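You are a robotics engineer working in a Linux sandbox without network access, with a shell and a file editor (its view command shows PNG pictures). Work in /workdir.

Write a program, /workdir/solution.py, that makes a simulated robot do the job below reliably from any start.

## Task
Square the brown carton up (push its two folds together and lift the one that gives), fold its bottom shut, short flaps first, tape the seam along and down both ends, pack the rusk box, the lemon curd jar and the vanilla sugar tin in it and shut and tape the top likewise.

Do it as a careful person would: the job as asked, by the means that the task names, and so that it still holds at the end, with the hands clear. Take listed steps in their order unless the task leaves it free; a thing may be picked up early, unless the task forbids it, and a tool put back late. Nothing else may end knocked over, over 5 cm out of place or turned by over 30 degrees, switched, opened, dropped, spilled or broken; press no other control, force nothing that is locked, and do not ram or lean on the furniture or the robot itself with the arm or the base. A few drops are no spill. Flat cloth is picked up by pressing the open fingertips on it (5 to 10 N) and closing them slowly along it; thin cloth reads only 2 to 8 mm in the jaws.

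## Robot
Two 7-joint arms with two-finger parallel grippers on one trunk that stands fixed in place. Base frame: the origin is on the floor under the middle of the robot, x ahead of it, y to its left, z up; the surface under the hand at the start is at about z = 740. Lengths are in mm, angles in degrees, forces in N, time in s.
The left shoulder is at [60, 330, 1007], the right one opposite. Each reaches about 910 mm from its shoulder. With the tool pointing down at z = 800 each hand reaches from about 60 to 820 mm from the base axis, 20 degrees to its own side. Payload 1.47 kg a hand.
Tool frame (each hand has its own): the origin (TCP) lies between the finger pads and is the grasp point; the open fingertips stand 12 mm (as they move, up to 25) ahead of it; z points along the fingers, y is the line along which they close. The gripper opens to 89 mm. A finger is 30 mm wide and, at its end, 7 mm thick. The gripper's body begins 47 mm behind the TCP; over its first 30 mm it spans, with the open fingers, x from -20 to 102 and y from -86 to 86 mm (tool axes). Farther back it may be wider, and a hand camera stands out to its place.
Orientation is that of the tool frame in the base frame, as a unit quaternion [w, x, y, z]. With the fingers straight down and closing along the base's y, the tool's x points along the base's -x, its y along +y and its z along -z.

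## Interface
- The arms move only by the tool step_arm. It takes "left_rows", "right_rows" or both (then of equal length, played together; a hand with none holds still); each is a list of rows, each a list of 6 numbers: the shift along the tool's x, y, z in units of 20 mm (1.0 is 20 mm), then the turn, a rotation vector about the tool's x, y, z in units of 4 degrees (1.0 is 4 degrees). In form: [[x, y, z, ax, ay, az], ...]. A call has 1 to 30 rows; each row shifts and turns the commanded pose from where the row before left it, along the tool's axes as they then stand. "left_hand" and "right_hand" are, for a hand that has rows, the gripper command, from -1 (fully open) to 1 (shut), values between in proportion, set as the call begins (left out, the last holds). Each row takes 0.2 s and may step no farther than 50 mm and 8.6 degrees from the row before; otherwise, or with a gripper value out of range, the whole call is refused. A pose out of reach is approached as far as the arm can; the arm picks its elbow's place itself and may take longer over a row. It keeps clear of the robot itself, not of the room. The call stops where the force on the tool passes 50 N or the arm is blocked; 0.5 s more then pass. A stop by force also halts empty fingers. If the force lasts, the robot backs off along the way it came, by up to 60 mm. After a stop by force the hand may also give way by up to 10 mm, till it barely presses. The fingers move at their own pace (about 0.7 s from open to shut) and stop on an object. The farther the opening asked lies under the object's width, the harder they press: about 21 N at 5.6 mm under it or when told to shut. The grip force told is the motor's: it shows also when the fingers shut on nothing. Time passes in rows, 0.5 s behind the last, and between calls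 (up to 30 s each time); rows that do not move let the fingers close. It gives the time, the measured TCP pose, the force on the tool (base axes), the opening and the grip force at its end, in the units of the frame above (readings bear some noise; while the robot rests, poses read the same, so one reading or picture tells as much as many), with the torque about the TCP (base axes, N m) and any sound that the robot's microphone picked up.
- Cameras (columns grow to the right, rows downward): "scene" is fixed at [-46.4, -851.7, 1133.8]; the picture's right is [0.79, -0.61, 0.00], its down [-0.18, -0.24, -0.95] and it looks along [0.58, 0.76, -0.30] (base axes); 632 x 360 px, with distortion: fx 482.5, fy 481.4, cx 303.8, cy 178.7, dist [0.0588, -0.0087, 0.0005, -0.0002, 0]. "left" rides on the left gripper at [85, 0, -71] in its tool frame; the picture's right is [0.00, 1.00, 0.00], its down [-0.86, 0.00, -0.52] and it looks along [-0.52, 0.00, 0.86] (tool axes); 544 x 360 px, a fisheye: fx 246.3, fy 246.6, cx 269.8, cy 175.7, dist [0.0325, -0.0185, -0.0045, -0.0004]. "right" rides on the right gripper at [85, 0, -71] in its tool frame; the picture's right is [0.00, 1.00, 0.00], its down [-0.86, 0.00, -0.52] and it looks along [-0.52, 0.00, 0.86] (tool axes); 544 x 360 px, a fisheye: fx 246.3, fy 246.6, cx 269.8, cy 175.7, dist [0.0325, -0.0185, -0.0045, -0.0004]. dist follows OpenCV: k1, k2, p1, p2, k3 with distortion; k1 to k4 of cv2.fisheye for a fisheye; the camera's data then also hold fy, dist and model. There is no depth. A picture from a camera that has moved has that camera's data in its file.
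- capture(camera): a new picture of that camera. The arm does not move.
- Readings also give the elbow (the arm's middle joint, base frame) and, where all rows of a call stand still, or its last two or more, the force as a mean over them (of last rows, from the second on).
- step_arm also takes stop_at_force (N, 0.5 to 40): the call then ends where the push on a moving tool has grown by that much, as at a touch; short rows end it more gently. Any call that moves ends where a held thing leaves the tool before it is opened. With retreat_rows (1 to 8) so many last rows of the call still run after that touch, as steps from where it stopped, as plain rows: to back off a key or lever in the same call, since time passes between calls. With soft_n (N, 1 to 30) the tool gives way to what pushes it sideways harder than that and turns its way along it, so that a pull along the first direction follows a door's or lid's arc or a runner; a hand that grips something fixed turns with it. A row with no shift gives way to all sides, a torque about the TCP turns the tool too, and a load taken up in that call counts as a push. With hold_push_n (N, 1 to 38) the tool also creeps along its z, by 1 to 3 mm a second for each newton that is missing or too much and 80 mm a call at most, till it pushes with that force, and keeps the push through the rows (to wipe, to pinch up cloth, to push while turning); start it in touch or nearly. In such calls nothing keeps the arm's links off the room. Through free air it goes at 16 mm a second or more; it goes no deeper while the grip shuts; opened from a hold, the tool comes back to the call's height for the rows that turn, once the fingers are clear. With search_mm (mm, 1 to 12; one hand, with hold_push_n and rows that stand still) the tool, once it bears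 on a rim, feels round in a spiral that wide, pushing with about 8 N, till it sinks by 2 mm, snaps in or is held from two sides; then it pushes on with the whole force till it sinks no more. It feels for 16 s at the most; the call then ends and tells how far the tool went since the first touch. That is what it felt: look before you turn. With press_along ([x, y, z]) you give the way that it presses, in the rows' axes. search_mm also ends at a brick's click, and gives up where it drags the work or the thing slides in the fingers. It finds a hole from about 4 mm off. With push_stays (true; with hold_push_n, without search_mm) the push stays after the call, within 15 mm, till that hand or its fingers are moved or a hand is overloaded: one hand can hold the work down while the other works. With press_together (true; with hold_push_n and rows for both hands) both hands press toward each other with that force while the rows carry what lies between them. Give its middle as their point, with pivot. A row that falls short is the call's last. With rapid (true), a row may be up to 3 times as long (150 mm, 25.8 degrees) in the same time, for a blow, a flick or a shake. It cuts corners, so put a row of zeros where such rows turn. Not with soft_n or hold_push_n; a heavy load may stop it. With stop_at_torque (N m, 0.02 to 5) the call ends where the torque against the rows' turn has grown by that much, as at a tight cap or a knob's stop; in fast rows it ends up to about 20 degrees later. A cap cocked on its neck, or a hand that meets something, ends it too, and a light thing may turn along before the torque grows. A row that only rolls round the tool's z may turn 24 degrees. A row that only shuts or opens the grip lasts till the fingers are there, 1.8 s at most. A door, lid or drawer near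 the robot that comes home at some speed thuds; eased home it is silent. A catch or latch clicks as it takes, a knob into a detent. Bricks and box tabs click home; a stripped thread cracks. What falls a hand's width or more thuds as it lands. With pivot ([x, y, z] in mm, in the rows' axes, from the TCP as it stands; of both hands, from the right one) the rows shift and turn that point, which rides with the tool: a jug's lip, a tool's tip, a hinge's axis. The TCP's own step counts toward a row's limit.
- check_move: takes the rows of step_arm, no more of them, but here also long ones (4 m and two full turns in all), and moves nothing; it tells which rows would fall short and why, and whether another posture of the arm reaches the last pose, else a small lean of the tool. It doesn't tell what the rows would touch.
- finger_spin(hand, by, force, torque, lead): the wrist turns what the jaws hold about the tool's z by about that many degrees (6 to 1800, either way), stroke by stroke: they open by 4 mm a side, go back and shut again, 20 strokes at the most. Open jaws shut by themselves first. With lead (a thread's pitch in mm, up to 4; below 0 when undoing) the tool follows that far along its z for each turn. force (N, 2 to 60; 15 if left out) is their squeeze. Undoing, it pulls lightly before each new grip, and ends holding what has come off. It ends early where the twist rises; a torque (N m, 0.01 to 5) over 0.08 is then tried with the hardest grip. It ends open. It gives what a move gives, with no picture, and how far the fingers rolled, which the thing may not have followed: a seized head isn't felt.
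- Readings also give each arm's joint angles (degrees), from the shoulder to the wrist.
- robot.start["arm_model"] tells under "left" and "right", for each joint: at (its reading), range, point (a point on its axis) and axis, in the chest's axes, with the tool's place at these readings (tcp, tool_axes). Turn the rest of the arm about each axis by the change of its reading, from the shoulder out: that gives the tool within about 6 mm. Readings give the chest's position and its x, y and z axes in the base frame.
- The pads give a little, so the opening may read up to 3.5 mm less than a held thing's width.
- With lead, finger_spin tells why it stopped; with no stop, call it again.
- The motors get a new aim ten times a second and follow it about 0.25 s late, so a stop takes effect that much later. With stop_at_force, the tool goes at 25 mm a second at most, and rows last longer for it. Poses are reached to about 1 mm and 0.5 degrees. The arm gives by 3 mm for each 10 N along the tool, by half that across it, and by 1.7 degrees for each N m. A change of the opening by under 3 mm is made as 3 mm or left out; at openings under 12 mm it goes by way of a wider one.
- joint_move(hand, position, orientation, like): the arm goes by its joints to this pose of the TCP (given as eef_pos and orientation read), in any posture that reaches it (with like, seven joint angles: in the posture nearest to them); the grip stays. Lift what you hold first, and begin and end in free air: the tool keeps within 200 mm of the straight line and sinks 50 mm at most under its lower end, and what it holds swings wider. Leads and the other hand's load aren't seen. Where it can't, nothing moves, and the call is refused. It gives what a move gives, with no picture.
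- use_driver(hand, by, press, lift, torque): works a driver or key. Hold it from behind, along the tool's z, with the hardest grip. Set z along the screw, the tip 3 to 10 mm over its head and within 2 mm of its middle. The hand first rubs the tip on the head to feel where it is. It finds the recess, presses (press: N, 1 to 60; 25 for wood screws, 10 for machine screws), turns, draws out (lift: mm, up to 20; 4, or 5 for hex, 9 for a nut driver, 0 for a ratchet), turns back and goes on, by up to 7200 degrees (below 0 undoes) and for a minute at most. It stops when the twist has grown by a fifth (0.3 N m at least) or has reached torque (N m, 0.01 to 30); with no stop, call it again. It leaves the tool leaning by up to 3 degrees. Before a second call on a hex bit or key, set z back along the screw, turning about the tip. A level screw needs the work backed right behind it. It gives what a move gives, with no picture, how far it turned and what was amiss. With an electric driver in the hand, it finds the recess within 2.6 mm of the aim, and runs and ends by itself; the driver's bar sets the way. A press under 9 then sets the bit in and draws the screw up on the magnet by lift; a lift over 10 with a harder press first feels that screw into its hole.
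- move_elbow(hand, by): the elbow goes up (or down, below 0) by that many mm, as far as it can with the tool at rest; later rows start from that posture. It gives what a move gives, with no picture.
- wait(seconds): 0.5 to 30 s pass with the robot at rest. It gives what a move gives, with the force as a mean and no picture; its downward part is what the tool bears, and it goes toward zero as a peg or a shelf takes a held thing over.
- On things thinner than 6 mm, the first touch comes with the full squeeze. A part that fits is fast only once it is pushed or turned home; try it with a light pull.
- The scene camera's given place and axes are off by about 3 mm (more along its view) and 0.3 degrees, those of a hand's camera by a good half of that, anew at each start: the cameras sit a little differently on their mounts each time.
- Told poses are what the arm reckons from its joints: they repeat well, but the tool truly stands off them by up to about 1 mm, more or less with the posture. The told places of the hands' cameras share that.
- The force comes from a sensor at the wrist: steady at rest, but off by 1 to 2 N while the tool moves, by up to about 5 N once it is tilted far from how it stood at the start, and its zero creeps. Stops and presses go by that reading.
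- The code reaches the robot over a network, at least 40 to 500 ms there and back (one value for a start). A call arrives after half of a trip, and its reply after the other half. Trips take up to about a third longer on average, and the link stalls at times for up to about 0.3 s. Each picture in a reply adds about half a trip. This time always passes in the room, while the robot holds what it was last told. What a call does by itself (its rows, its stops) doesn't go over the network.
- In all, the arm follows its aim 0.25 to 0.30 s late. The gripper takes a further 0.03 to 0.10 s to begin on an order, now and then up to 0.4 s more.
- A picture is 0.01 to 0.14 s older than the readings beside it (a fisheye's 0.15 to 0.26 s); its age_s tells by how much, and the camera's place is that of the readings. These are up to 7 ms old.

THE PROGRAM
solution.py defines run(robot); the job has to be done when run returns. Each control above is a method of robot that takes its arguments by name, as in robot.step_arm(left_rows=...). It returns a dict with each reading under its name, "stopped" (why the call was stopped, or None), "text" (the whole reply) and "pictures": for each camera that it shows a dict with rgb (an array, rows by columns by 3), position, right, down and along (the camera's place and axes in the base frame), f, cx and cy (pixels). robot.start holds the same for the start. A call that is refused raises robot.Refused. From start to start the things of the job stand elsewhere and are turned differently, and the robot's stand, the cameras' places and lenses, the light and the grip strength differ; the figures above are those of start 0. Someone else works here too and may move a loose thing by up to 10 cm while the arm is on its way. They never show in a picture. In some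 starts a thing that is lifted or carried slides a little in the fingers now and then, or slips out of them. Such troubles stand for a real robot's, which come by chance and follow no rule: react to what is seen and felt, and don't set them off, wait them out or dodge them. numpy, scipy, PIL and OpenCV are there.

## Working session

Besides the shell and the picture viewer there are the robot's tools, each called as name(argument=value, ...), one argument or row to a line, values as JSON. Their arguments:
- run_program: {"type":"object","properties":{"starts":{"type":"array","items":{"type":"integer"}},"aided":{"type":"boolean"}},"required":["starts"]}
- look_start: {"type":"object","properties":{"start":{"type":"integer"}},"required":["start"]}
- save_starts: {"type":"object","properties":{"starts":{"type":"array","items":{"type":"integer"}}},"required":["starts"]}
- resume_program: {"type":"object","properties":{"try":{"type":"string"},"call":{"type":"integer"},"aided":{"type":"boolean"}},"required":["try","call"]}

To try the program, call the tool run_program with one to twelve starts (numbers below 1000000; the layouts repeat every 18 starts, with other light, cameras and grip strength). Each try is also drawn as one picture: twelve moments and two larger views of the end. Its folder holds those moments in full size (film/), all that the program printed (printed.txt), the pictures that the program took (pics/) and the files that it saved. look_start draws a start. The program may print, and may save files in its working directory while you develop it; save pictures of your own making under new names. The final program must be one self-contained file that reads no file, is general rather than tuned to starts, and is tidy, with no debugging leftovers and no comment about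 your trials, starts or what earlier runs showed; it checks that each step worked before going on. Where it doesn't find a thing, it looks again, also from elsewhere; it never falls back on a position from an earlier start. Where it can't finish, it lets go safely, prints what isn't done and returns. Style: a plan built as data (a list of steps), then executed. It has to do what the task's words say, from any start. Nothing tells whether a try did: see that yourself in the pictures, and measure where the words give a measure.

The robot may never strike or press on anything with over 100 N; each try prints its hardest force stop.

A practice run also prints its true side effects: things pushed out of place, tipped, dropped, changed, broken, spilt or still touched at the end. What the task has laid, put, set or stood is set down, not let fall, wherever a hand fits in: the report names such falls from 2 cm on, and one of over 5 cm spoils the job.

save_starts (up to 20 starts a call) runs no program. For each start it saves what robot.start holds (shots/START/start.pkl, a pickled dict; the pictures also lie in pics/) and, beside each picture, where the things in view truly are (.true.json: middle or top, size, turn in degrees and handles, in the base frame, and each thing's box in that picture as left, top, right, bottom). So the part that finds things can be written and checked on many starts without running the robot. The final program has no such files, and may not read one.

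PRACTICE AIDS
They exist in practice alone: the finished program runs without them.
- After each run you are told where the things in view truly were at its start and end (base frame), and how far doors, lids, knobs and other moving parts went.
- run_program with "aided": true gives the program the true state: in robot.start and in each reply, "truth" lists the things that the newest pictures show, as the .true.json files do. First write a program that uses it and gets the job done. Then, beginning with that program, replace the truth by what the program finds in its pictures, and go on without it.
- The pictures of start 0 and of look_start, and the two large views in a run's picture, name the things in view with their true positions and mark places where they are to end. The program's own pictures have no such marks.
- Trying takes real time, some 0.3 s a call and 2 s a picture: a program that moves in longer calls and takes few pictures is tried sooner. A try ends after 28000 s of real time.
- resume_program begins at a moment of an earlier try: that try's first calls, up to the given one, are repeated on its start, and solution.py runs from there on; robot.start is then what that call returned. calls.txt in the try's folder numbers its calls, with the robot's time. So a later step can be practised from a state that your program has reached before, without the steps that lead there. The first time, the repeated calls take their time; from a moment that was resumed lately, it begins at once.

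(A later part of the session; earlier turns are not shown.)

View /workdir/tmp/v.png

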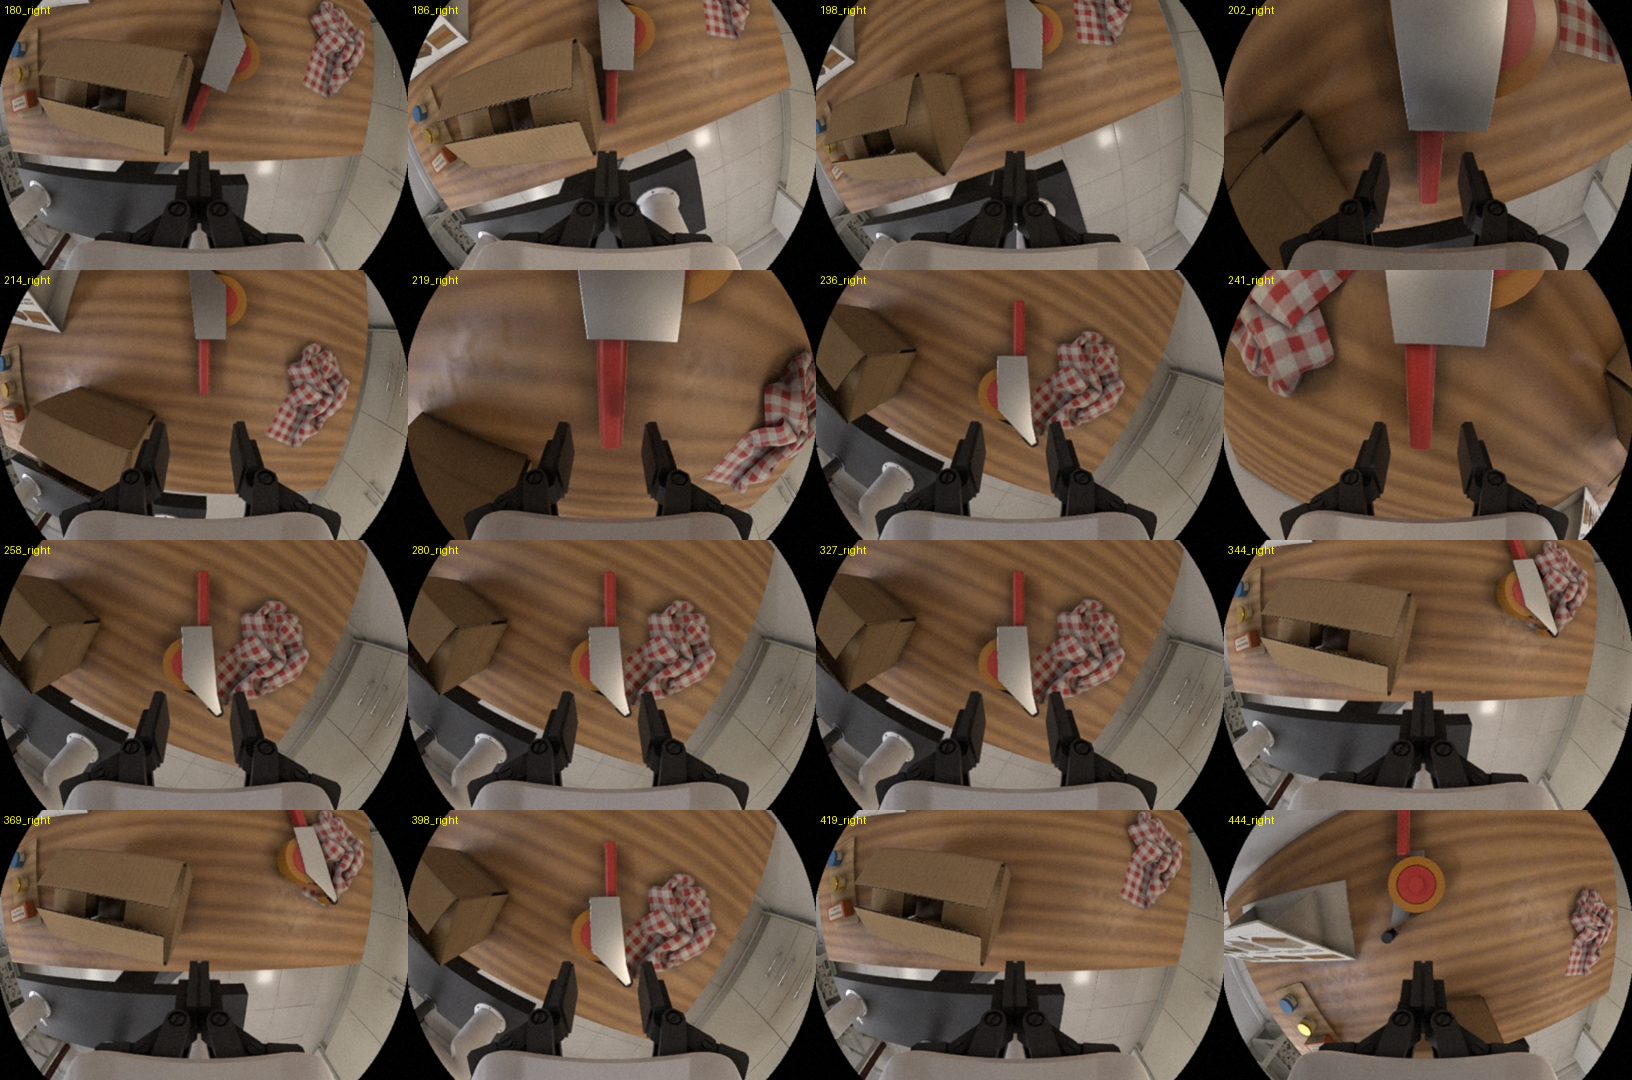

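```bash
cd /workdir; sed -n 125,200p runs/076_start2004/calls.txt | awk '{printf "%s:%s:%s ",$1,$2,substr($4,1,2)}'; echo; cat runs/076_start2004/pics/211_right.json | cut -c1-400
```

```text
125:299.2:st 126:300.3:st 127:301.4:wa 128:301.4:ca 129:302.9:st 130:308.8:st 131:309.9:wa 132:309.9:ca 133:311.0:wa 134:311.1:ca 135:314.0:st 136:315.2:st 137:320.8:st 138:322.8:st 139:326.5:st 140:327.6:wa 141:327.6:ca 142:333.7:st 143:334.7:wa 144:334.8:ca 145:337.1:st 146:338.2:wa 147:338.2:ca 148:340.5:st 149:341.5:wa 150:341.6:ca 151:345.3:st 152:353.2:st 153:356.5:st 154:360.9:st 155:364.9:st 156:365.9:wa 157:366.0:ca 158:368.4:st 159:369.5:wa 160:369.5:ca 161:372.1:st 162:380.7:st 163:381.8:wa 164:381.8:ca 165:384.9:st 166:386.0:st 167:390.2:st 168:391.4:st 169:392.4:st 170:395.3:st 171:396.4:wa 172:396.4:ca 173:398.9:st 174:399.9:wa 175:400.0:ca 176:402.5:st 177:411.0:st 178:412.1:wa 179:412.1:ca 180:415.2:st 181:416.3:st 182:422.9:st 183:423.6:st 184:430.1:st 185:437.5:st 186:441.6:st 187:444.1:st 188:445.0:st 189:446.2:st 190:452.6:st 191:453.6:wa 192:453.6:ca 193:456.6:st 194:457.6:wa 195:457.7:ca 196:463.9:st 197:472.5:st 198:473.5:wa 199:473.6:ca 200:476.7:st 
{"position": [642.9, -344.7, 1143.1], "right": [0.0904, -0.9959, 0.0016], "down": [-0.9514, -0.0859, 0.2956], "along": [-0.2942, -0.0282, -0.9553], "f": 246.3, "cx": 269.8, "cy": 175.7, "fy": 246.6, "dist": [0.0325, -0.0185, -0.0045, -0.0004], "model": "fisheye", "age_s": 0.22}
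```

```bash
cd /workdir && cmp solution.py job.py && cmp job.py keep/job_076.py && echo same && ls && cat dev.py tmp/peek.py tmp/devwrap.py
```

```text
same
__pycache__
arms.py
build.sh
cam.py
clear.py
conf.py
core.py
dev.py
devrig.py
dry.py
ed.py
job.py
keep
kin.py
lay.py
lg.sh
montage.py
pics
post.py
runs
shots
shots.py
solution.py
src
start0
sw.py
tapes.py
tmp
viz.py
vt.py
"""dev wrapper: builds job.py from src/, truth-driven eyes, logging, resume at step boundaries"""
import sys,os,pickle,json,time,importlib.util
sys.path.insert(0,'/workdir')
import numpy as np
import job as J
from job import *
np.set_printoptions(precision=1,suppress=True,linewidth=200)
def tdict(t):
    if isinstance(t,dict): t=t.get('things',t)
    return {x['name'].replace('brown carton ',''):x for x in (t or [])}
def brief(T):
    c=T.get('brown carton')
    return (f"{c['centre']} {c['yaw']} {c['tilt']} " if c else '')+' '.join(f"{''.join(w[0] for w in k.split()) if 'bottom' not in k else k[0]+'Bf'}={x['now']:.0f}" for k,x in sorted(T.items()) if 'now' in x)
class Counter:
    def __init__(s,robot): s.r=robot;s.n=0;s.start=robot.start;s.Refused=robot.Refused;s.last=None;s.moved=0;s.shots=[];s.tag='';s.w={}
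    def __getattr__(s,k):
        f=getattr(s.r,k)
        def g(**a):
            r=f(**a);s.n+=1;s.last=r;s.w.update({h:r[h+'_width'] for h in HANDS if h+'_width' in r})
            if k=='capture':
                s.shots=s.shots[-1:];s.shots.append(dict(tool={h:(r[h+'_eef_pos'],r[h+'_orientation']) for h in HANDS if h+'_eef_pos' in r},n=s.n,tag=s.tag,cam=a['camera'],pic={**r['pictures'][a['camera']],'w':s.w.get(a['camera'],0)},truth=r.get('truth')))
                pickle.dump(s.shots[-1],open(f'shot_{s.n:03d}.pkl','wb'))
            elif k not in('check_move','wait'):
                s.moved=s.n
                hs=[h for h in HANDS if h+'_rows' in a or a.get('hand')==h]
                print(f"  #{s.n} t{r['clock']:.0f} {k[:4]}{len(a.get(hs[0]+'_rows',[])) if hs else ''}",*[f"{h[0]}:{np.array(r[h+'_eef_pos']).round().astype(int)} F{np.array(r[h+'_force'])} w{r[h+'_width']:.0f} q{np.array(r[h+'_joint angles']).round().astype(int)}".replace('  ',' ').replace('  ',' ') for h in hs],(r['stopped'] or '')[:90],*[l for l in r['text'].split('\n') if 'sound' in l.lower()])
            return r
        return g
def true_pose(name,T,fit):
    if name in GOODS: c=T.get(name);return c and frame(*c['centre'][:2],c['centre'][2]-GOODS[name][2]/2,c['yaw'])
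    if 'gun' in name: c=T.get('red tape gun');return c and frame(*c['centre'][:2],GUN_LEVEL,c['yaw'])@shift(141.5,-50.5*(-1 if 'up' in name else 1),0)
    c=T.get('brown carton')
    if not c or name=='tape': return None
    F=frame(*c['centre'][:2],fit.pose[2,3],-97+wrap(c['yaw']+97,180))
    return min((F@shift(0,d,0) for d in (76.6,-76.6)),key=lambda A:gap(A,fit.pose)[0]) if 45<c['tilt']<135 else F
def spy(R):
    find=J.View.find
    def logged(s,sought,guess,reach,swing):
        t0=time.process_time();f=find(s,sought,guess,reach,swing);T=tdict(R.shots[-1]['truth']);true=true_pose(f.name,T,f);e=''
        if true is not None: e=f"err {np.r_[at(inv(true),f.pose[:3,3])[:2],0 if f.name in LIDS else wrap(yaw_of(f.pose)-yaw_of(true),180 if f.name in GOODS else 360)]}"
        fl=' '.join(w for w in brief(T).split() if '=' in w and (w.startswith('lw') or w[1:3]==('Bf' if f.pose[2,3]>830 else 'tf'))) if f.name in CARTON and f.figures else ''
        print(f"   SEE#{R.shots[-1]['n']} {f.name} {f.score:.2f} {f.pose[:3,3].round().astype(int)} {yaw_of(f.pose):.0f} {e}",*[f'{k}={v:.0f}' for k,v in f.figures.items()],'|',fl,f'{time.process_time()-t0:.1f}s')
        with open('finds.pkl','ab') as o: pickle.dump((R.shots[-1]['n'],sought.name,sought.outline.args if hasattr(sought.outline,'args') else (),guess,reach,swing,tuple(f)),o)
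        return f
    J.View.find=logged
import clear
TRACE=set()
def watch(job):
    rig=job.rig;play=rig.play
    def logged(paths,grips,**o):
        w={h:grips.get(h,rig.width(h)) for h in HANDS};n=len(next(iter(paths.values())));d=[];g=[];low=[]
        for k in [*range(0,n,2),n-1]:
            T={h:paths[h][k] if h in paths else rig.aim[h] for h in HANDS}
            d.append(clear.hands(T['left'],w['left'],T['right'],w['right']))
            if job.in_hand is not None:
                G=at(T['right']@inv(job.in_hand),clear.GUN)
                g.append(clear.tree(int(w['left']/5)*5).query(at(inv(T['left']),G))[0].min())
        if min(d)<25 or (g and min(g)<25): print(f'   ! hands {min(d):.0f} at row {2*np.argmin(d)}/{n}',f'gun-left {min(g):.0f} at {2*np.argmin(g)}' if g else '')
        r=play(paths,grips,**o)
        if rig.robot.step in TRACE:
            rig.robot.capture(camera='scene');print('      >',brief(tdict(rig.robot.last.get('truth'))))
        return r
    rig.play=logged
def session(robot,plan=None,resume=None,stop=None,most=6):
    """resume=(run, k): k-th executed step of that run"""
    out=sys.stdout;sys.stdout=open('log.txt','w',buffering=1)
    try: _session(robot,plan or J.PLAN,resume,stop,most)
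    finally:
        sys.stdout=out;L=open('log.txt').read().split('\n')
        print([l for l in L if l.startswith('==')][-1][:90],*[l[:130] for l in L if l.startswith(('Could','While'))],sep='\n')
class Stop(Exception): pass
def _session(robot,plan,resume,stop,most):
    R=Counter(robot);job=J.Job(R);first=0;saved=[];watch(job);spy(R);fails=[0]
    if resume:
        saved=pickle.load(open(f'/workdir/runs/{resume[0]}/states.pkl','rb'))[:resume[1]+1]
        first,n,aim,holds,state=pickle.loads(saved.pop());R.n=R.moved=n;job.rig.aim=aim;job.rig.holds=holds;job.__dict__.update(state)
    def wrapped(i,st):
        def act(job,*a):
            saved.append(pickle.dumps((i,R.moved,job.rig.aim,job.rig.holds,{k:v for k,v in job.__dict__.items() if k not in('rig','eyes')})))
            pickle.dump(saved,open('states.pkl','wb'));R.step=i;R.tag=f'{i} {st.action.__name__}'
            print(f'== step {i} k{len(saved)-1} (resume call {R.moved})',st.what)
            if i==stop or fails[0]>=most: raise Stop
            try: st.action(job,*a)
            except Trouble as e:
                fails[0]+=1;print('TROUBLE',e,'|',[x.lineno for x in __import__('traceback').extract_tb(e.__traceback__)][1:],job.rig.reading['text'][-150:].replace('\n',' '));R.tag='trouble'
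                for c in('scene','right'): R.capture(camera=c);T=tdict(R.last.get('truth'));print('   TRUE',brief(T),*[f"{k}:{T[k]['centre']}{T[k]['yaw']},{T[k].get('tilt')}" for k in(*GOODS,'red tape gun') if k in T])
                raise
        return st._replace(action=act)
    try: print('== end; undone',len(J.execute(job,[wrapped(i,st) for i,st in enumerate(plan)],robot.Refused,first)))
    except Stop: pass
import sys; sys.path.insert(0,'/workdir')
from dev import *
def show(robot,r):
    T=tdict(robot.capture(camera='scene').get('truth'));T.update(tdict(robot.capture(camera='right').get('truth')));g=T.get('red tape gun',{})
    print(*[f"{h[0]}:{np.array(r[h+'_eef_pos'])} F{np.array(r[h+'_force'])} M{np.array(r[h+'_ft_torque'])} w{r[h+'_width']:.0f}" for h in HANDS],'|',brief(T),'gun',g.get('centre'),g.get('yaw'),g.get('tilt'))
def run(robot):
    show(robot,robot.start)
    rig=Rig(robot)
    for k in range(4):
        rig.move(right=raised(rig.aim['right'],-2.4),speed=3,rest=2);show(robot,rig.reading)
import sys; sys.path.insert(0,'/workdir')
from dev import *
def run(robot): session(robot)
```

```bash
cd /workdir && cat src/d_job.py
```

```text
# ---------------------------------------------------------------- the job

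WORK_YAW = -97.
SHUT_TIP = np.array([[a * x, b * y, z] for x, y, z in ((15, 6, 24.6), (8, 12.5, 17))
                     for a in (1, -1) for b in (1, -1)])
CARRY_GRIP = pose(HANDLE, [sin(47), 0, -cos(47)], X)
SET_ROWS = 10
WALL_PUSH, SEAM_PUSH, WRIST_GIVE = 7., 10., 14.
ASIDE = turn(Y, -28)

# the roller's way round the holding hand to the carton's left end: u, height, tilt and v
CROSSING = ((150, 30, 10, 72), (-50, 30, 10, 72), (-END - ROLLER - 30, 20, 12, 20))

# how far the carton reaches from its frame: near, far, low and high
EXTENT = {'squared': (-ON_FLAPS, ON_FLAPS, -FACE, FACE), 'on its side': (-ON_FLAPS, ON_BOTTOM, -FACE, FACE),
          'shut': (-FACE, FACE, -ON_FLAPS, ON_BOTTOM)}

# where each good stands in the carton: u, v, the height of the floor, the tool's heading and its lean to that side
PLACES = {'rusk box': (0, 4, -LONG_HINGE, 90, -13), 'lemon curd jar': (71, -11, -SHORT_HINGE, 147, 17),
          'vanilla sugar tin': (-71, -11, -SHORT_HINGE, 33, 17)}


def on_flap(tool, hinge, outward, angle, radius, off=0., inside=False):
    """The shut fingertips, turned like tool, on a flap that is folded in by angle; in the carton's frame."""
    along = Z * cos(angle) - outward * sin(angle)
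    normal = (outward * cos(angle) + Z * sin(angle)) * (-1 if inside else 1)
    tip = np.array([0, 0, tip_length(0)])
    depth = -(((SHUT_TIP - tip) @ tool[:3, :3].T) @ normal).min()
    return touching(tool, tip, hinge + radius * along + normal * (depth + off + (0 if inside else CARD)))


def fingertips_on(tool, point):
    """The hand, turned like tool, with the lowest part of its shut fingertips at the point."""
    heights = SHUT_TIP @ tool[2, :3]
    return touching(tool, SHUT_TIP[heights < heights.min() + 0.5].mean(0), point)


class Job:
    def __init__(self, robot):
        self.rig = Rig(robot)
        self.eyes = Eyes(self.rig)
        self.flat = self.box = self.spot = self.hold = None
        self.gun = self.gun_home = self.in_hand = self.as_taken = None
        self.opened, self.borrowed, self.parked, self.folded, self.spread = 0, False, False, False, False
        self.goods, self.packed, self.moved = {}, set(), set()

    # ---- looking round

    def survey(self):
        eyes = self.eyes
        self.rig.travel(1030, **{hand: eyes.over(eyes.STATIONS[hand][0]) for hand in HANDS})
        for name in GOODS:
            self.goods[name] = found(eyes.search(['left'], [WARES[name]], BOARD, 0), name).pose
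        self.withdraw('left')
        self.flat = found(eyes.search(['right'], [CARTON['flat']], TABLE, -92), 'flat carton').pose
        self.gun = found(eyes.search(['right'], [GUN[1]], GUN_LEVEL, 0), 'tape gun').pose
        x = float(np.clip(self.flat[0, 3] - 80, 425, 440))
        y = self.clear_of_goods(x, WORK_YAW, END + 125, -170.)
        self.spot = frame(x, y, TABLE, WORK_YAW + np.interp(y, [-300, -230], [-5, 0]))

    def clear_of_goods(self, x, yaw, distance, most):
        """The y, at most the given one, of a carton's middle that has all goods that far off its left."""
        u = toward(yaw)
        return min([most] + [(T[:2, 3] @ u[:2] + distance - x * u[0]) / u[1] for T in self.goods.values()])

    def withdraw(self, *hands):
        goals = {hand: resting(hand) for hand in hands}
        if any(max(gap(goal, self.rig.aim[hand])) > 10 for hand, goal in goals.items()):
            self.rig.travel(1030, **goals)

    def see_carton(self, guess, *states):
        eyes, options = self.eyes, [CARTON[state] for state in states]
        fit = eyes.follow('right', options, guess, yaw_of(guess) + 90)
        if not fit and 'held shut' not in states:
            fit = eyes.search(['right'], [option._replace(swing=90) for option in options], guess[2, 3], yaw_of(guess))
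            fit = fit and eyes.follow('right', options, fit.pose, yaw_of(fit.pose) + 90)
        require(fit, f'the carton is not seen {" or ".join(states)}')
        return fit

    def find_box(self, *states):
        rig = self.rig
        left = rig.aim['left']
        beside = at(inv(self.box), left[:3, 3])[0] + 260
        if beside > 0 and 'held shut' not in states:
            rig.move(left=shift(-beside * self.box[:3, 0] + max(0, 920 - left[2, 3]) * Z) @ left)
        fit = self.see_carton(self.box, *states)
        self.box = fit.pose
        return fit

    def place_box(self, *states):
        """Finds the upright carton, and takes it back to its spot if it has strayed."""
        fit = self.find_box(*states)
        goal = raised(self.spot, self.box[2, 3] - TABLE)
        way, angle = gap(self.box, goal)
        if way > 28 or angle > 6:
            corners = box_corners(-FACE, FACE, TABLE - goal[2, 3], ON_FLAPS)
            self.carry(goal, corners, (0, 29), {'left': (49, -40), 'right': (38, -40)})
            self.box = goal
            fit = self.find_box(*states)
        return fit

    def room_by_box(self, tool):
        """How far a hand at that pose keeps off the upright carton."""
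        if self.box is None:
            return np.inf
        balls = at(inv(self.box) @ tool, HAND_BALLS[:, :3])
        beyond = np.maximum(abs(balls) - [END, FACE + 60 * self.spread, ON_FLAPS], 0)
        return (np.linalg.norm(beyond, axis=1) - HAND_BALLS[:, 3]).min()

    def awkward(self, tool):
        """The cost of a pose for the right hand: for straining the arm and for coming near the carton."""
        return max(-10, strain('right', tool)) + 2 * max(0, 5 - self.room_by_box(tool))

    def feel(self, hand, place, direction, offset, wanted, free, give=0.6):
        """The offset along direction, a way in the carton's frame, at which the hand at place bears with that force.

        Hand and carton are expected to yield by give mm for each newton."""
        direction, missing = self.box[:3, :3] @ direction, 0.
        for _ in range(12):
            self.rig.move(**{hand: shift(offset * direction) @ place}, speed=3, rest=2)
            before, missing = missing, wanted + (self.rig.force(hand) - free) @ direction
            if abs(missing) < 0.15 * wanted:
                return offset
            give /= 2 if before * missing < 0 else 1
            offset += float(np.clip(missing, -4, 4)) * give
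        raise Trouble(f'the {hand} hand does not find the carton')

    # ---- the tape gun

    def find_gun(self):
        """Tells which side of the gun is up."""
        eyes, options = self.eyes, list(GUN.values())

        def follow(guess):
            height = 300 if self.box is None or self.parked else 360
            return eyes.follow('right', options, guess, float(np.clip(wrap(yaw_of(guess), 180), -30, 30)), height)
        fit = None if self.gun is None else follow(self.gun)
        if not fit:
            fit = found(eyes.search(['right'], options, GUN_LEVEL, 0), 'tape gun')
            fit = follow(fit.pose) or fit
        self.gun = fit.pose
        return next(side for side in GUN if GUN[side].name == fit.name)

    def take_handle(self, side, spots, headings, goals):
        """Takes the lying gun from above, at the handiest of these spots along its handle.

        Tells the hand's pose in the gun's frame, and which of the goals for that frame suits it best."""
        rig = self.rig
        grips = [downward([x, side * HANDLE[1], 0], heading, lean)
                 for lean in (0, 14) for heading in headings for x in spots]
        grip, goal = min(itertools.product(grips, goals),
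                         key=lambda pair: max(self.awkward(self.gun @ pair[0]), strain('right', pair[1] @ pair[0])))
        rig.travel(900 if self.box is None else 1030, right=raised(self.gun @ grip, 60), grips={'right': 50})
        seen = self.eyes.look('right').find(GUN[side], self.gun, 12, 5)
        require(seen.score > 0.22, 'the tape gun is no longer where it was')
        rig.approach(right=seen.pose @ grip)
        rig.take('right', HANDLE_WIDTH, 0, 'handle of the tape gun')
        self.borrowed = True
        return grip, goal

    def leave_handle(self):
        self.rig.release('right', 45)
        self.rig.move(right=raised(self.rig.aim['right'], 70))

    def drag_gun(self, side, by_way_of, goal):
        grip, _ = self.take_handle(side, (-204, -230, -255), [0], [goal])
        self.rig.move(right=[raised(T @ grip, 1) for T in (by_way_of, goal)], speed=15, swing=3)
        self.gun = goal
        self.leave_handle()

    def pull_gun(self, side):
        """Draws the gun to the right by a press on its top: clear of the carton or, from its edge, on to its plate."""
        rig = self.rig
        way = -90 if side else yaw_of(self.gun) - 90
        top = at(self.gun, HUB[0] - 10, side * (HUB[1] - 10), 28 if side else 78)
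        away = shift(110 * toward(way))
        tool = min((fingertips_on(downward(np.zeros(3), way, 25, lean_to), top) for lean_to in (way, -140, -170)),
                   key=lambda T: max(self.awkward(T), self.awkward(away @ T)))
        rig.travel(1030, right=raised(tool, 20), grips={'right': 0})
        met = rig.move(right=raised(tool, GUN_LEVEL - top[2]), speed=2, stop_at_force=4)
        require(met, 'the hand does not meet the tape gun')
        pressed = raised(rig.aim['right'], -7)
        rig.move(right=[pressed, away @ pressed, raised(away @ pressed, 30)], speed=8)
        self.gun = away @ self.gun

    def lay_gun_anew(self, side):
        """Lifts the gun by the end of its handle till it hangs, and lays it in its parking place, open side up."""
        rig = self.rig
        over = np.eye(4) if side > 0 else shift(2 * HANDLE_END, 0, 0) @ turn(Z, 180)
        grip, goal = self.take_handle(side, [HANDLE_END], (0, 180), [self.parking(yaw) @ over for yaw in (5, 15, 25)])
        laid, self.gun = goal @ inv(over), None
        tool = inv(laid) @ goal @ grip

        def rising(angle):
            """The hand while the gun stands on its nose at that angle."""
            end = at(shift(NOSE) @ turn(Y, angle) @ shift(-NOSE), tool[:3, 3]) + np.interp(angle, [45, 84], [0, 10]) * Z
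            lean = turn(Y, np.interp(angle, [8, 48], [0, -48]))
            return laid @ shift(end) @ lean @ downward(np.zeros(3), yaw_of(tool))
        hanging = TABLE + 330
        rig.move(right=raised(rig.aim['right'], hanging - GUN_LEVEL), speed=10)
        rig.travel(hanging, right=raised(rising(0), hanging - GUN_LEVEL), speed=25)
        rig.move(right=[raised(rising(84), 25), *[rising(angle) for angle in steps(90, 6, 6)]], speed=14, swing=5)
        rig.move(right=rising(0), speed=3, stop_at_force=6)
        self.gun = laid
        self.leave_handle()

    def parking(self, yaw=5.):
        return frame(735, at(self.gun_home, HUB)[1] - 25, GUN_LEVEL, yaw) @ shift(-HUB)

    def park_gun(self):
        """Brings the gun to its parking place from wherever and however it lies."""
        if self.gun is None and self.box is not None:
            with contextlib.suppress(Trouble):
                self.find_box('ajar', 'shut', 'shorts in', 'open')
        for _ in range(6):
            if self.parked:
                return
            side = self.find_gun()
            if not self.borrowed:
                self.gun_home = self.gun
            if side == 0 or self.room_by_box(self.gun @ downward([HANDLE_END, side * HANDLE[1], 0], 0)) < 5:
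                self.pull_gun(side)
            elif abs(yaw_of(self.gun)) > 65 or side < 0 and self.gun[0, 3] > 650:
                self.lay_gun_anew(side)
            else:
                self.drag_gun(side, shift(10, -20, 0) @ self.gun, self.parking() @ shift(0, (1 - side) * HUB[1], 0))
                self.parked = side > 0
        require(self.parked, 'the tape gun does not come to lie right')

    def return_gun(self):
        require(self.find_gun() > 0, 'the tape gun lies upturned')
        room = at(inv(self.box) @ self.gun_home, HUB)[0] - END - 70
        home = shift(0, np.clip(room, -35, 0), 0) @ self.gun_home
        self.drag_gun(1, shift(60, -20, 0) @ home, home)

    def pick_gun(self):
        rig = self.rig
        side, self.parked = self.find_gun(), False
        require(side > 0 and gap(self.gun, self.parking())[0] < 40, 'the tape gun is not at hand')
        grip = self.gun @ CARRY_GRIP
        rig.travel(880, right=raised(grip, 14), grips={'right': 44})
        require(rig.move(right=raised(grip, -9), speed=2, stop_at_force=4), 'the hand does not meet the tape gun')
        rig.take('right', HANDLE_WIDTH, 0, 'handle of the tape gun')
        self.in_hand = inv(self.gun) @ rig.tool('right')
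        self.as_taken = self.in_hand, self.see_hub()
        rig.move(right=self.gun_swing()[0], speed=8)
        rig.move(right=self.gun_swing(), speed=24, swing=5)

    def see_hub(self):
        """Where the hub of the held gun lies from the fingers, along the gun's axes."""
        view, gun = self.eyes.look('right'), self.rig.tool('right') @ inv(CARRY_GRIP)
        return at(inv(gun), view.red_disc(HUB_RADIUS, gun[:3, 2]))

    def gun_sits_well(self):
        """Allows for how far the gun has slid in the fingers, and tells whether one can still tape with it."""
        in_hand, hub = self.as_taken
        slide = (self.see_hub() - hub) * [1, 0, 1]
        self.in_hand = shift(-slide) @ in_hand
        return np.linalg.norm(slide) < 12

    def put_gun_down(self):
        rig = self.rig
        with contextlib.suppress(Trouble):
            self.gun_sits_well()
        self.gun, u = self.parking(), at(inv(self.box) @ rig.aim['right'] @ inv(self.in_hand), 0, 0, 0)[0]
        way = self.gun_swing() + [self.roller(*stop) for stop in CROSSING if stop[0] > u - 30]
        nearest = int(np.argmin([gap(T, rig.aim['right'])[0] for T in way]))
        rig.move(right=[in_reach('right', T) for T in way[nearest::-1]], speed=22, swing=5)
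        rig.move(right=raised(self.gun, -10) @ self.in_hand, speed=4, stop_at_force=5)
        self.leave_handle()
        self.in_hand, self.parked = None, True

    def gun_swing(self):
        """The hand's way from the lying gun to above the carton's end. The gun rears up, its nose near the table."""
        first = raised(self.gun, 30)
        last = self.roller(255, first[2, 3] - self.box[2, 3] - ON_BOTTOM, 10, 210) @ inv(self.in_hand)
        return [between(first, last, s) @ self.in_hand for s in np.linspace(0, 1, 7)] + [self.roller(240, 35, 10, 150)]

    # ---- squaring up

    def slide_flat(self):
        rig = self.rig
        goal = frame(450, self.clear_of_goods(450, -90, HALF_U + 150, min(-130., self.flat[1, 3] - 15)), TABLE, -90)

        def hands(carton, height):
            return {hand: carton @ touching(downward(np.zeros(3), 90, lean, 180), [0, 0, tip_length(0)], [u, 0, height])
                    for hand, u, lean in (('left', -60, 20), ('right', 205, 0))}
        for _ in range(3):
            fit = self.see_carton(self.flat, 'flat', *['half open'] * (self.opened > 0))
            self.flat, self.opened = fit.pose, fit.figures.get('angle', 0)
< truncated lines 291-452 >
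...side, 0) for side in HANDS) > 48 and gap(F, self.box)[0] < 35,
                'a short flap is not folded in')

    def fold_long_flaps(self):
        rig = self.rig
        fit = self.place_box('shorts in', *['ajar', 'shut'] * self.folded)
        F, clear = fit.pose, fit.pose[2, 3] + ON_FLAPS + 45
        near_angle, far_angle = (fit.figures.get('long', 88) + side * fit.figures.get('uneven', 0) for side in (-1, 1))

        def fork(height):
            v = np.interp(height, [-5, 12], [46, 37])
            T = downward(np.zeros(3), 90, 12, 90)
            return F @ touching(T, [15, 0, tip_length(89)], [0, v, SHORT_HINGE + height])

        def near_tool(angle):
            return ASIDE @ downward(np.zeros(3), -90, np.interp(angle, [0, 55], [12, 25]), -90)

        def near_face(angle, off=0., radius=47.):
            return F @ on_flap(near_tool(angle), np.array([-45, -HALF_V, LONG_HINGE]), -Y, angle, radius, off)

        def near(angle, bite=0.):
            if angle > 65:
                return near_face(angle, 0, np.interp(angle, [65, 73], [74, 47]))
            along, outer = Z * cos(angle) + Y * sin(angle), Z * sin(angle) - Y * cos(angle)
            radius = FLAP - bite * np.interp(angle, [35, 62], [1, 0])
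            edge = [-45, -HALF_V, LONG_HINGE] + radius * along + CARD * outer
            return F @ touching(near_tool(angle), [0, 6, tip_length(0)], edge)

        def far(angle, off=0.):
            T = downward(np.zeros(3), 90, np.interp(angle, [0, 70], [12, 25]), 90)
            radius = np.interp(angle, [40, 90], [60, 55])
            return F @ on_flap(T, np.array([88, HALF_V, LONG_HINGE]), Y, angle, radius, off)

        if fit.name == 'shorts in':
            rig.travel(clear, near(near_angle, -20), fork(50), grips={'left': 0, 'right': 89})
            free = rig.force('left')
            rig.move(near(near_angle, -3), [fork(12), fork(-5)], speed=6, rest=1)
            require(rig.force('right')[2] < 18, 'the short flaps do not go down')
            bite = self.feel('left', near(near_angle), -Z, 2., 6, free)
            self.folded = True
            rig.move(left=[near(a, bite) for a in (*steps(near_angle, 65, 5), *steps(65, 73, 2), *steps(73, 90, 5))]
                     + [self.holder(-45, -42, -15)], speed=7, rest=2)
            require((rig.force('left') - free)[2] > 5, 'the first long flap did not go down')
            rig.move(right=[fork(12), fork(40)], speed=10)
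            rig.travel(clear, right=far(far_angle, 25), grips={'right': 0})
            rig.move(right=[far(a) for a in (far_angle, *steps(far_angle, 90, 8))] + [far(90, -8)], speed=9)
        else:
            angles = [min(near_angle, far_angle) - 5, *steps(min(near_angle, far_angle) - 5, 90, 6)]
            rig.travel(clear, near_face(angles[0], 20), far(angles[0], 20), grips={'left': 0, 'right': 0})
            rig.move([near_face(a) for a in angles] + [self.holder(-45, -42, -15)],
                     [far(a) for a in angles] + [far(90, -8)], speed=7)
        self.hold = self.holder(35, -6, -11, 30)
        rig.move(left=[self.holder(-45, -42, -2), self.holder(35, -6, 0, 30), self.hold], speed=6, rest=1)
        rig.move(right=shift(F[:3, :3] @ [30, 30, 70]) @ rig.aim['right'], speed=12)

    def holder(self, u, v, height, lean=25.):
        """The left hand with its fingertips' lower edge that high above the shut flaps."""
        T = ASIDE @ downward(np.zeros(3), -90, lean, -90)
        return self.box @ touching(T, [15, 6, tip_length(0)], [u, v, ON_BOTTOM + height])

    def spread_long_flaps(self):
        """Bends the long top flaps outward, which makes room for the hand."""
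        self.place_box('open')
        self.bend_long_flaps(0, -97, -40)
        self.folded = False
        self.find_box('spread')

    def raise_long_flaps(self):
        """Bends them back until they stand about upright, but not in the short flaps' way."""
        for more in (0, 2, 5, 8):
            angles = self.place_box('spread' if self.spread else 'open').figures
            angle, uneven = angles['long'], abs(angles.get('uneven', 0))
            if angle < -15:
                self.bend_long_flaps(angle + 5, 3 + more, -18)
            elif angle + uneven / 2 > -2:
                self.bend_long_flaps(angle, -25 - more, -7)
            else:
                return
        raise Trouble('the long flaps do not stand upright')

    def bend_long_flaps(self, first, peak, last):
        """Pushes both long flaps at once from the first angle to the peak, and lets them spring back to the last."""
        rig, F = self.rig, self.box

        def tip(side, angle, off):
            T = (ASIDE if side < 0 else np.eye(4)) @ downward(np.zeros(3), 0, 15, 90 * side)
            hinge = np.array([-25, side * HALF_V, LONG_HINGE])
            if peak < first:
                return on_flap(T, hinge, side * Y, angle, 62, off, inside=True)
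            edge = hinge + FLAP * (Z * cos(angle) - side * Y * sin(angle)) + side * (CARD + off) * Y
            return touching(T, [0, 12.5 * side, tip_length(0) - 16], edge)

        def tips(angles, off=0.):
            return {hand: [F @ tip(side, a, off) for a in angles] for hand, side in SIDE.items()}
        start = tips([first], 16 if peak < first else 22)
        for hand in ('right', 'left'):
            rig.travel(F[2, 3] + ON_FLAPS + 45, **{hand: start[hand][0]}, grips={hand: 0})
        rig.move(**tips([first, *steps(first, peak, 8), *[peak] * SET_ROWS, *steps(peak, last, 10)]), speed=9)
        self.spread = last < -30
        rig.move(**{hand: raised(rig.aim[hand], 70) for hand in HANDS}, speed=20)

    # ---- taping

    def roller(self, u, height, tilt, v=0.):
        """The hand that holds the roller at u and that high above the shut flaps, the handle tilted ahead.

        Beside the seam the gun leans back over it, which keeps the wrist in reach."""
        gun = pose(np.zeros(3), Y, -Z * cos(tilt) - X * sin(tilt))
        return self.box @ shift(u, v, ON_BOTTOM + height) @ turn(X, v / 8) @ gun @ self.in_hand

    def lay_tape(self):
        rig = self.rig
        self.find_box('held shut')
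        self.pick_gun()
        if not self.gun_sits_well():
            self.put_gun_down()
            self.pick_gun()
            require(self.gun_sits_well(), 'the tape gun keeps sliding in the fingers')
        wall, top = END + ROLLER, ROLLER
        rig.move(right=[self.roller(*stop) for stop in CROSSING], speed=24, swing=5)
        rig.move(left=self.hold, right=self.roller(-wall - 14, -FIRST_LEG, 8), speed=12, rest=2)
        rig.settle('right')
        require(self.gun_sits_well(), 'the tape gun has slid in the fingers')
        free = rig.force('right')
        pushed = self.feel('right', self.roller(-wall, -FIRST_LEG, 8), X, 2., WALL_PUSH, free, 1.5)
        carton_slid = max(0., pushed - WRIST_GIVE)
        self.box = self.box @ shift(carton_slid, 0, 0)
        corner = (pushed - carton_slid - wall, 19, 8), (-END + 8, 19, 10), (-END + 10, 9, 10)
        rig.move(right=[self.roller(*stop) for stop in corner], speed=4)
        level = top - self.feel('right', self.roller(-END + 12, top, 10), -Z, 4., SEAM_PUSH, free)
        rig.move(left=[raised(self.hold, 18), self.holder(-20, -68, 8, 32), self.holder(-20, -68, -10, 32)], speed=10)
        rig.move(right=[self.roller(20, level, 25), self.roller(END - 10, level - 2, 52)], speed=7, swing=3)
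        rig.move(right=self.roller(END + 4, level - 2, 52), speed=3)
        for beyond in (12, 21, 30):
            rig.move(right=[self.roller(wall + beyond, height, 52) for height in (level + 1, -22)], speed=3)
            if (rig.force('right') - free)[2] < 7:
                break
        finish = wall - self.feel('right', self.roller(wall, -22, 52), -X, 10. - beyond, WALL_PUSH, free, 1.5)
        rig.move(right=self.roller(finish, -LAST_LEG, 52), speed=4, rest=2)
        for tilt in (38, 33):
            rig.move(right=self.roller(finish, -LAST_LEG, tilt), swing=2, rest=2)

    def leave_tape(self):
        rig = self.rig
        wall = END + ROLLER
        rig.move(right=[self.roller(wall + 40, -LAST_LEG, 36), self.roller(wall + 60, 0, 20)], speed=8, swing=4, rest=2)
        rig.move(left=[self.holder(-20, -68, 10, 32), self.holder(-150, -66, 110)], speed=20)
        self.put_gun_down()
        self.withdraw('left')

    def check_tape(self):
        F = self.find_box('shut').pose
        seen = {0: self.eyes.last}
        tools = {hand: self.eyes.above(at(F, SIDE[hand] * 270, 0, ON_BOTTOM), yaw_of(F) + 90, 200) for hand in HANDS}
        self.rig.travel(F[2, 3] + ON_BOTTOM + 110, **tools)
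        seen.update({side: self.eyes.look(hand) for hand, side in SIDE.items()})
        for end, where in ((0, 'along the seam'), (-1, 'down the left end'), (1, 'down the right end')):
            require(seen[end].unbroken(TAPE[end], F) > TAPE[end].least, f'tape is missing {where}')

    # ---- packing

    def inside(self, name):
        """Where the last look into the carton shows the good, if it does."""
        u, v, floor, heading, _ = PLACES[name]
        fit = self.eyes.last.find(WARES[name], self.box @ frame(u, v, floor, heading), 170, WARES[name].swing)
        u, v, _ = at(inv(self.box), fit.pose[:3, 3])
        return fit.pose if fit.score > LEAST_INSIDE[name] and abs(u) < HALF_U and abs(v) < HALF_V else None

    def find_good(self, name):
        hands = sorted(HANDS, key=lambda hand: abs(self.goods[name][1, 3] + 60 - SHOULDER[hand][1]))
        self.withdraw(hands[1])
        fit = self.eyes.follow(hands[0], [WARES[name]], self.goods[name])
        if not fit:
            self.withdraw(hands[0])
            fit = self.eyes.search(hands, [WARES[name]], BOARD, 0)
        if gap(found(fit, name).pose, self.goods[name])[0] > 12:
            self.moved.add(name)
        self.goods[name] = fit.pose

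    def choose_grip(self, name, hand, grip, place):
        """The cost of taking the good with that hand, and the good's frame turned the best way for it."""
        good = self.goods[name]
        others = [T for other, T in self.goods.items() if other != name and other not in self.packed]

        def cost(T):
            fingers = at(T, [[0, 44, 0], [0, -44, 0]])
            room = min([50] + [np.linalg.norm(p - other[:3, 3]) for p in fingers for other in others])
            room = min(room, self.room_by_box(T @ grip) + 25)
            return (max(-40, *(strain(hand, P @ grip) for P in (T, raised(T, 150), raised(place, 150))))
                    + 2 * (50 - room) + max(0, at(T, 130, 0, 0)[0] - 600) / 3 + gap(T, place)[1] / 30)
        turns = np.arange(0, 360, 15 if name in LIDS else 180)
        return min(((cost(T), T) for T in (good @ turn(Z, yaw) for yaw in turns)), key=lambda option: option[0])

    def reach_for(self, name, grip, place):
        """Brings a hand over a good that stands outside the carton. Tells which hand, and the good's frame."""
        rig, clear = self.rig, self.box[2, 3] + ON_FLAPS + 70
        hand = min(HANDS, key=lambda hand: self.choose_grip(name, hand, grip, place)[0])
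        self.withdraw('right' if hand == 'left' else 'left')
        T = self.choose_grip(name, hand, grip, place)[1]
        rig.travel(clear, **{hand: raised(T @ grip, 85)}, grips={hand: GOODS[name][1] + 20})
        fit = self.eyes.look(hand).find(WARES[name], self.goods[name], 18, min(12, WARES[name].swing))
        require(fit.score > 0.8 * WARES[name].least, f'the {name} is no longer where it was')
        T, self.goods[name] = fit.pose @ inv(self.goods[name]) @ T, fit.pose
        if name in self.moved:
            T[2, 3] = self.feel_level(hand, name, T @ grip)
        return hand, T

    def feel_level(self, hand, name, tool):
        """Touches the top of a good to tell whether it stands on the board or on the table."""
        rig, (_, width, height) = self.rig, GOODS[name]
        probe = fingertips_on(tool, [*self.goods[name][:2, 3], BOARD + height])
        rig.grip(**{hand: 0})
        rig.move(**{hand: raised(probe, 8)}, speed=15)
        on_board = rig.move(**{hand: raised(probe, -5)}, speed=1, stop_at_force=2)
        rig.move(**{hand: raised(probe, 30)}, speed=15)
        rig.grip(**{hand: width + 20})
        return BOARD if on_board else TABLE

    def pack(self, name):
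        rig = self.rig
        F = self.place_box('spread').pose
        u, v, floor, heading, lean = PLACES[name]
        place, width = F @ frame(u, v, floor, heading), GOODS[name][1]
        grip = downward([0 if name in LIDS else 4, 0, 28], 0, lean, 0) @ shift(0, 0, -16)
        fallen = self.inside(name)
        if fallen is None:
            self.find_good(name)
            hand, T = self.reach_for(name, grip, place)
            rig.move(**{hand: raised(T @ grip, 35)}, speed=20)
        else:
            hand, T = 'right', fallen @ turn(Z, 180 * (gap(fallen, place)[1] > 90))
            self.withdraw('left')
            rig.travel(F[2, 3] + ON_FLAPS + 65, right=raised(T @ grip, 150), grips={hand: width + 12})
        require(not rig.move(**{hand: T @ grip}, speed=5, stop_at_force=6), f'the fingers do not get round the {name}')
        rig.take(hand, width - 1, width - 9, name)
        try:
            rig.travel(F[2, 3] + ON_FLAPS + 65, **{hand: raised(place @ grip, 150)}, speed=25)
            rig.approach(**{hand: raised(place @ grip, 25)})
            rig.move(**{hand: raised(place @ grip, -8)}, speed=3, stop_at_force=3)
        finally:
            self.goods[name] = frame(*rig.aim[hand][:2, 3], BOARD, 0)
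            self.moved.add(name)
        rig.release(hand, width + 6)
        rig.move(**{hand: raised(rig.aim[hand], 160)}, speed=15)
        self.find_box('spread')
        require(self.inside(name) is not None, f'the {name} is not seen in the carton')
        self.packed.add(name)

    # ---- when a step has gone wrong

    def let_go(self):
        """Sets down what the hands hold and takes them out of the way."""
        rig = self.rig
        if self.in_hand is not None and 'right' in rig.holds:
            self.put_gun_down()
        elif self.in_hand is not None:
            self.gun = self.in_hand = None
        backed = {hand: rig.aim[hand] @ shift(0, 0, -15) for hand in HANDS if hand not in rig.holds}
        with contextlib.suppress(Trouble):
            rig.move(**{hand: [T, in_reach(hand, raised(T, max(0, 1000 - T[2, 3])))] for hand, T in backed.items()},
                     speed=20)
        for hand in list(rig.holds):
            rig.move(**{hand: raised(rig.aim[hand], TABLE + 30 - rig.aim[hand][2, 3])}, speed=5, stop_at_force=4)
            rig.release(hand, rig.width(hand) + 12)
            rig.move(**{hand: raised(rig.aim[hand], 1000 - rig.aim[hand][2, 3])}, speed=20)
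        for hand in HANDS:
            self.withdraw(hand)


def found(fit, name):
    require(fit, f'the {name} is nowhere to be seen')
    return fit


def box_corners(near, far, low, high):
    return np.array(list(itertools.product((-END, END), (near, far), (low, high))))
```

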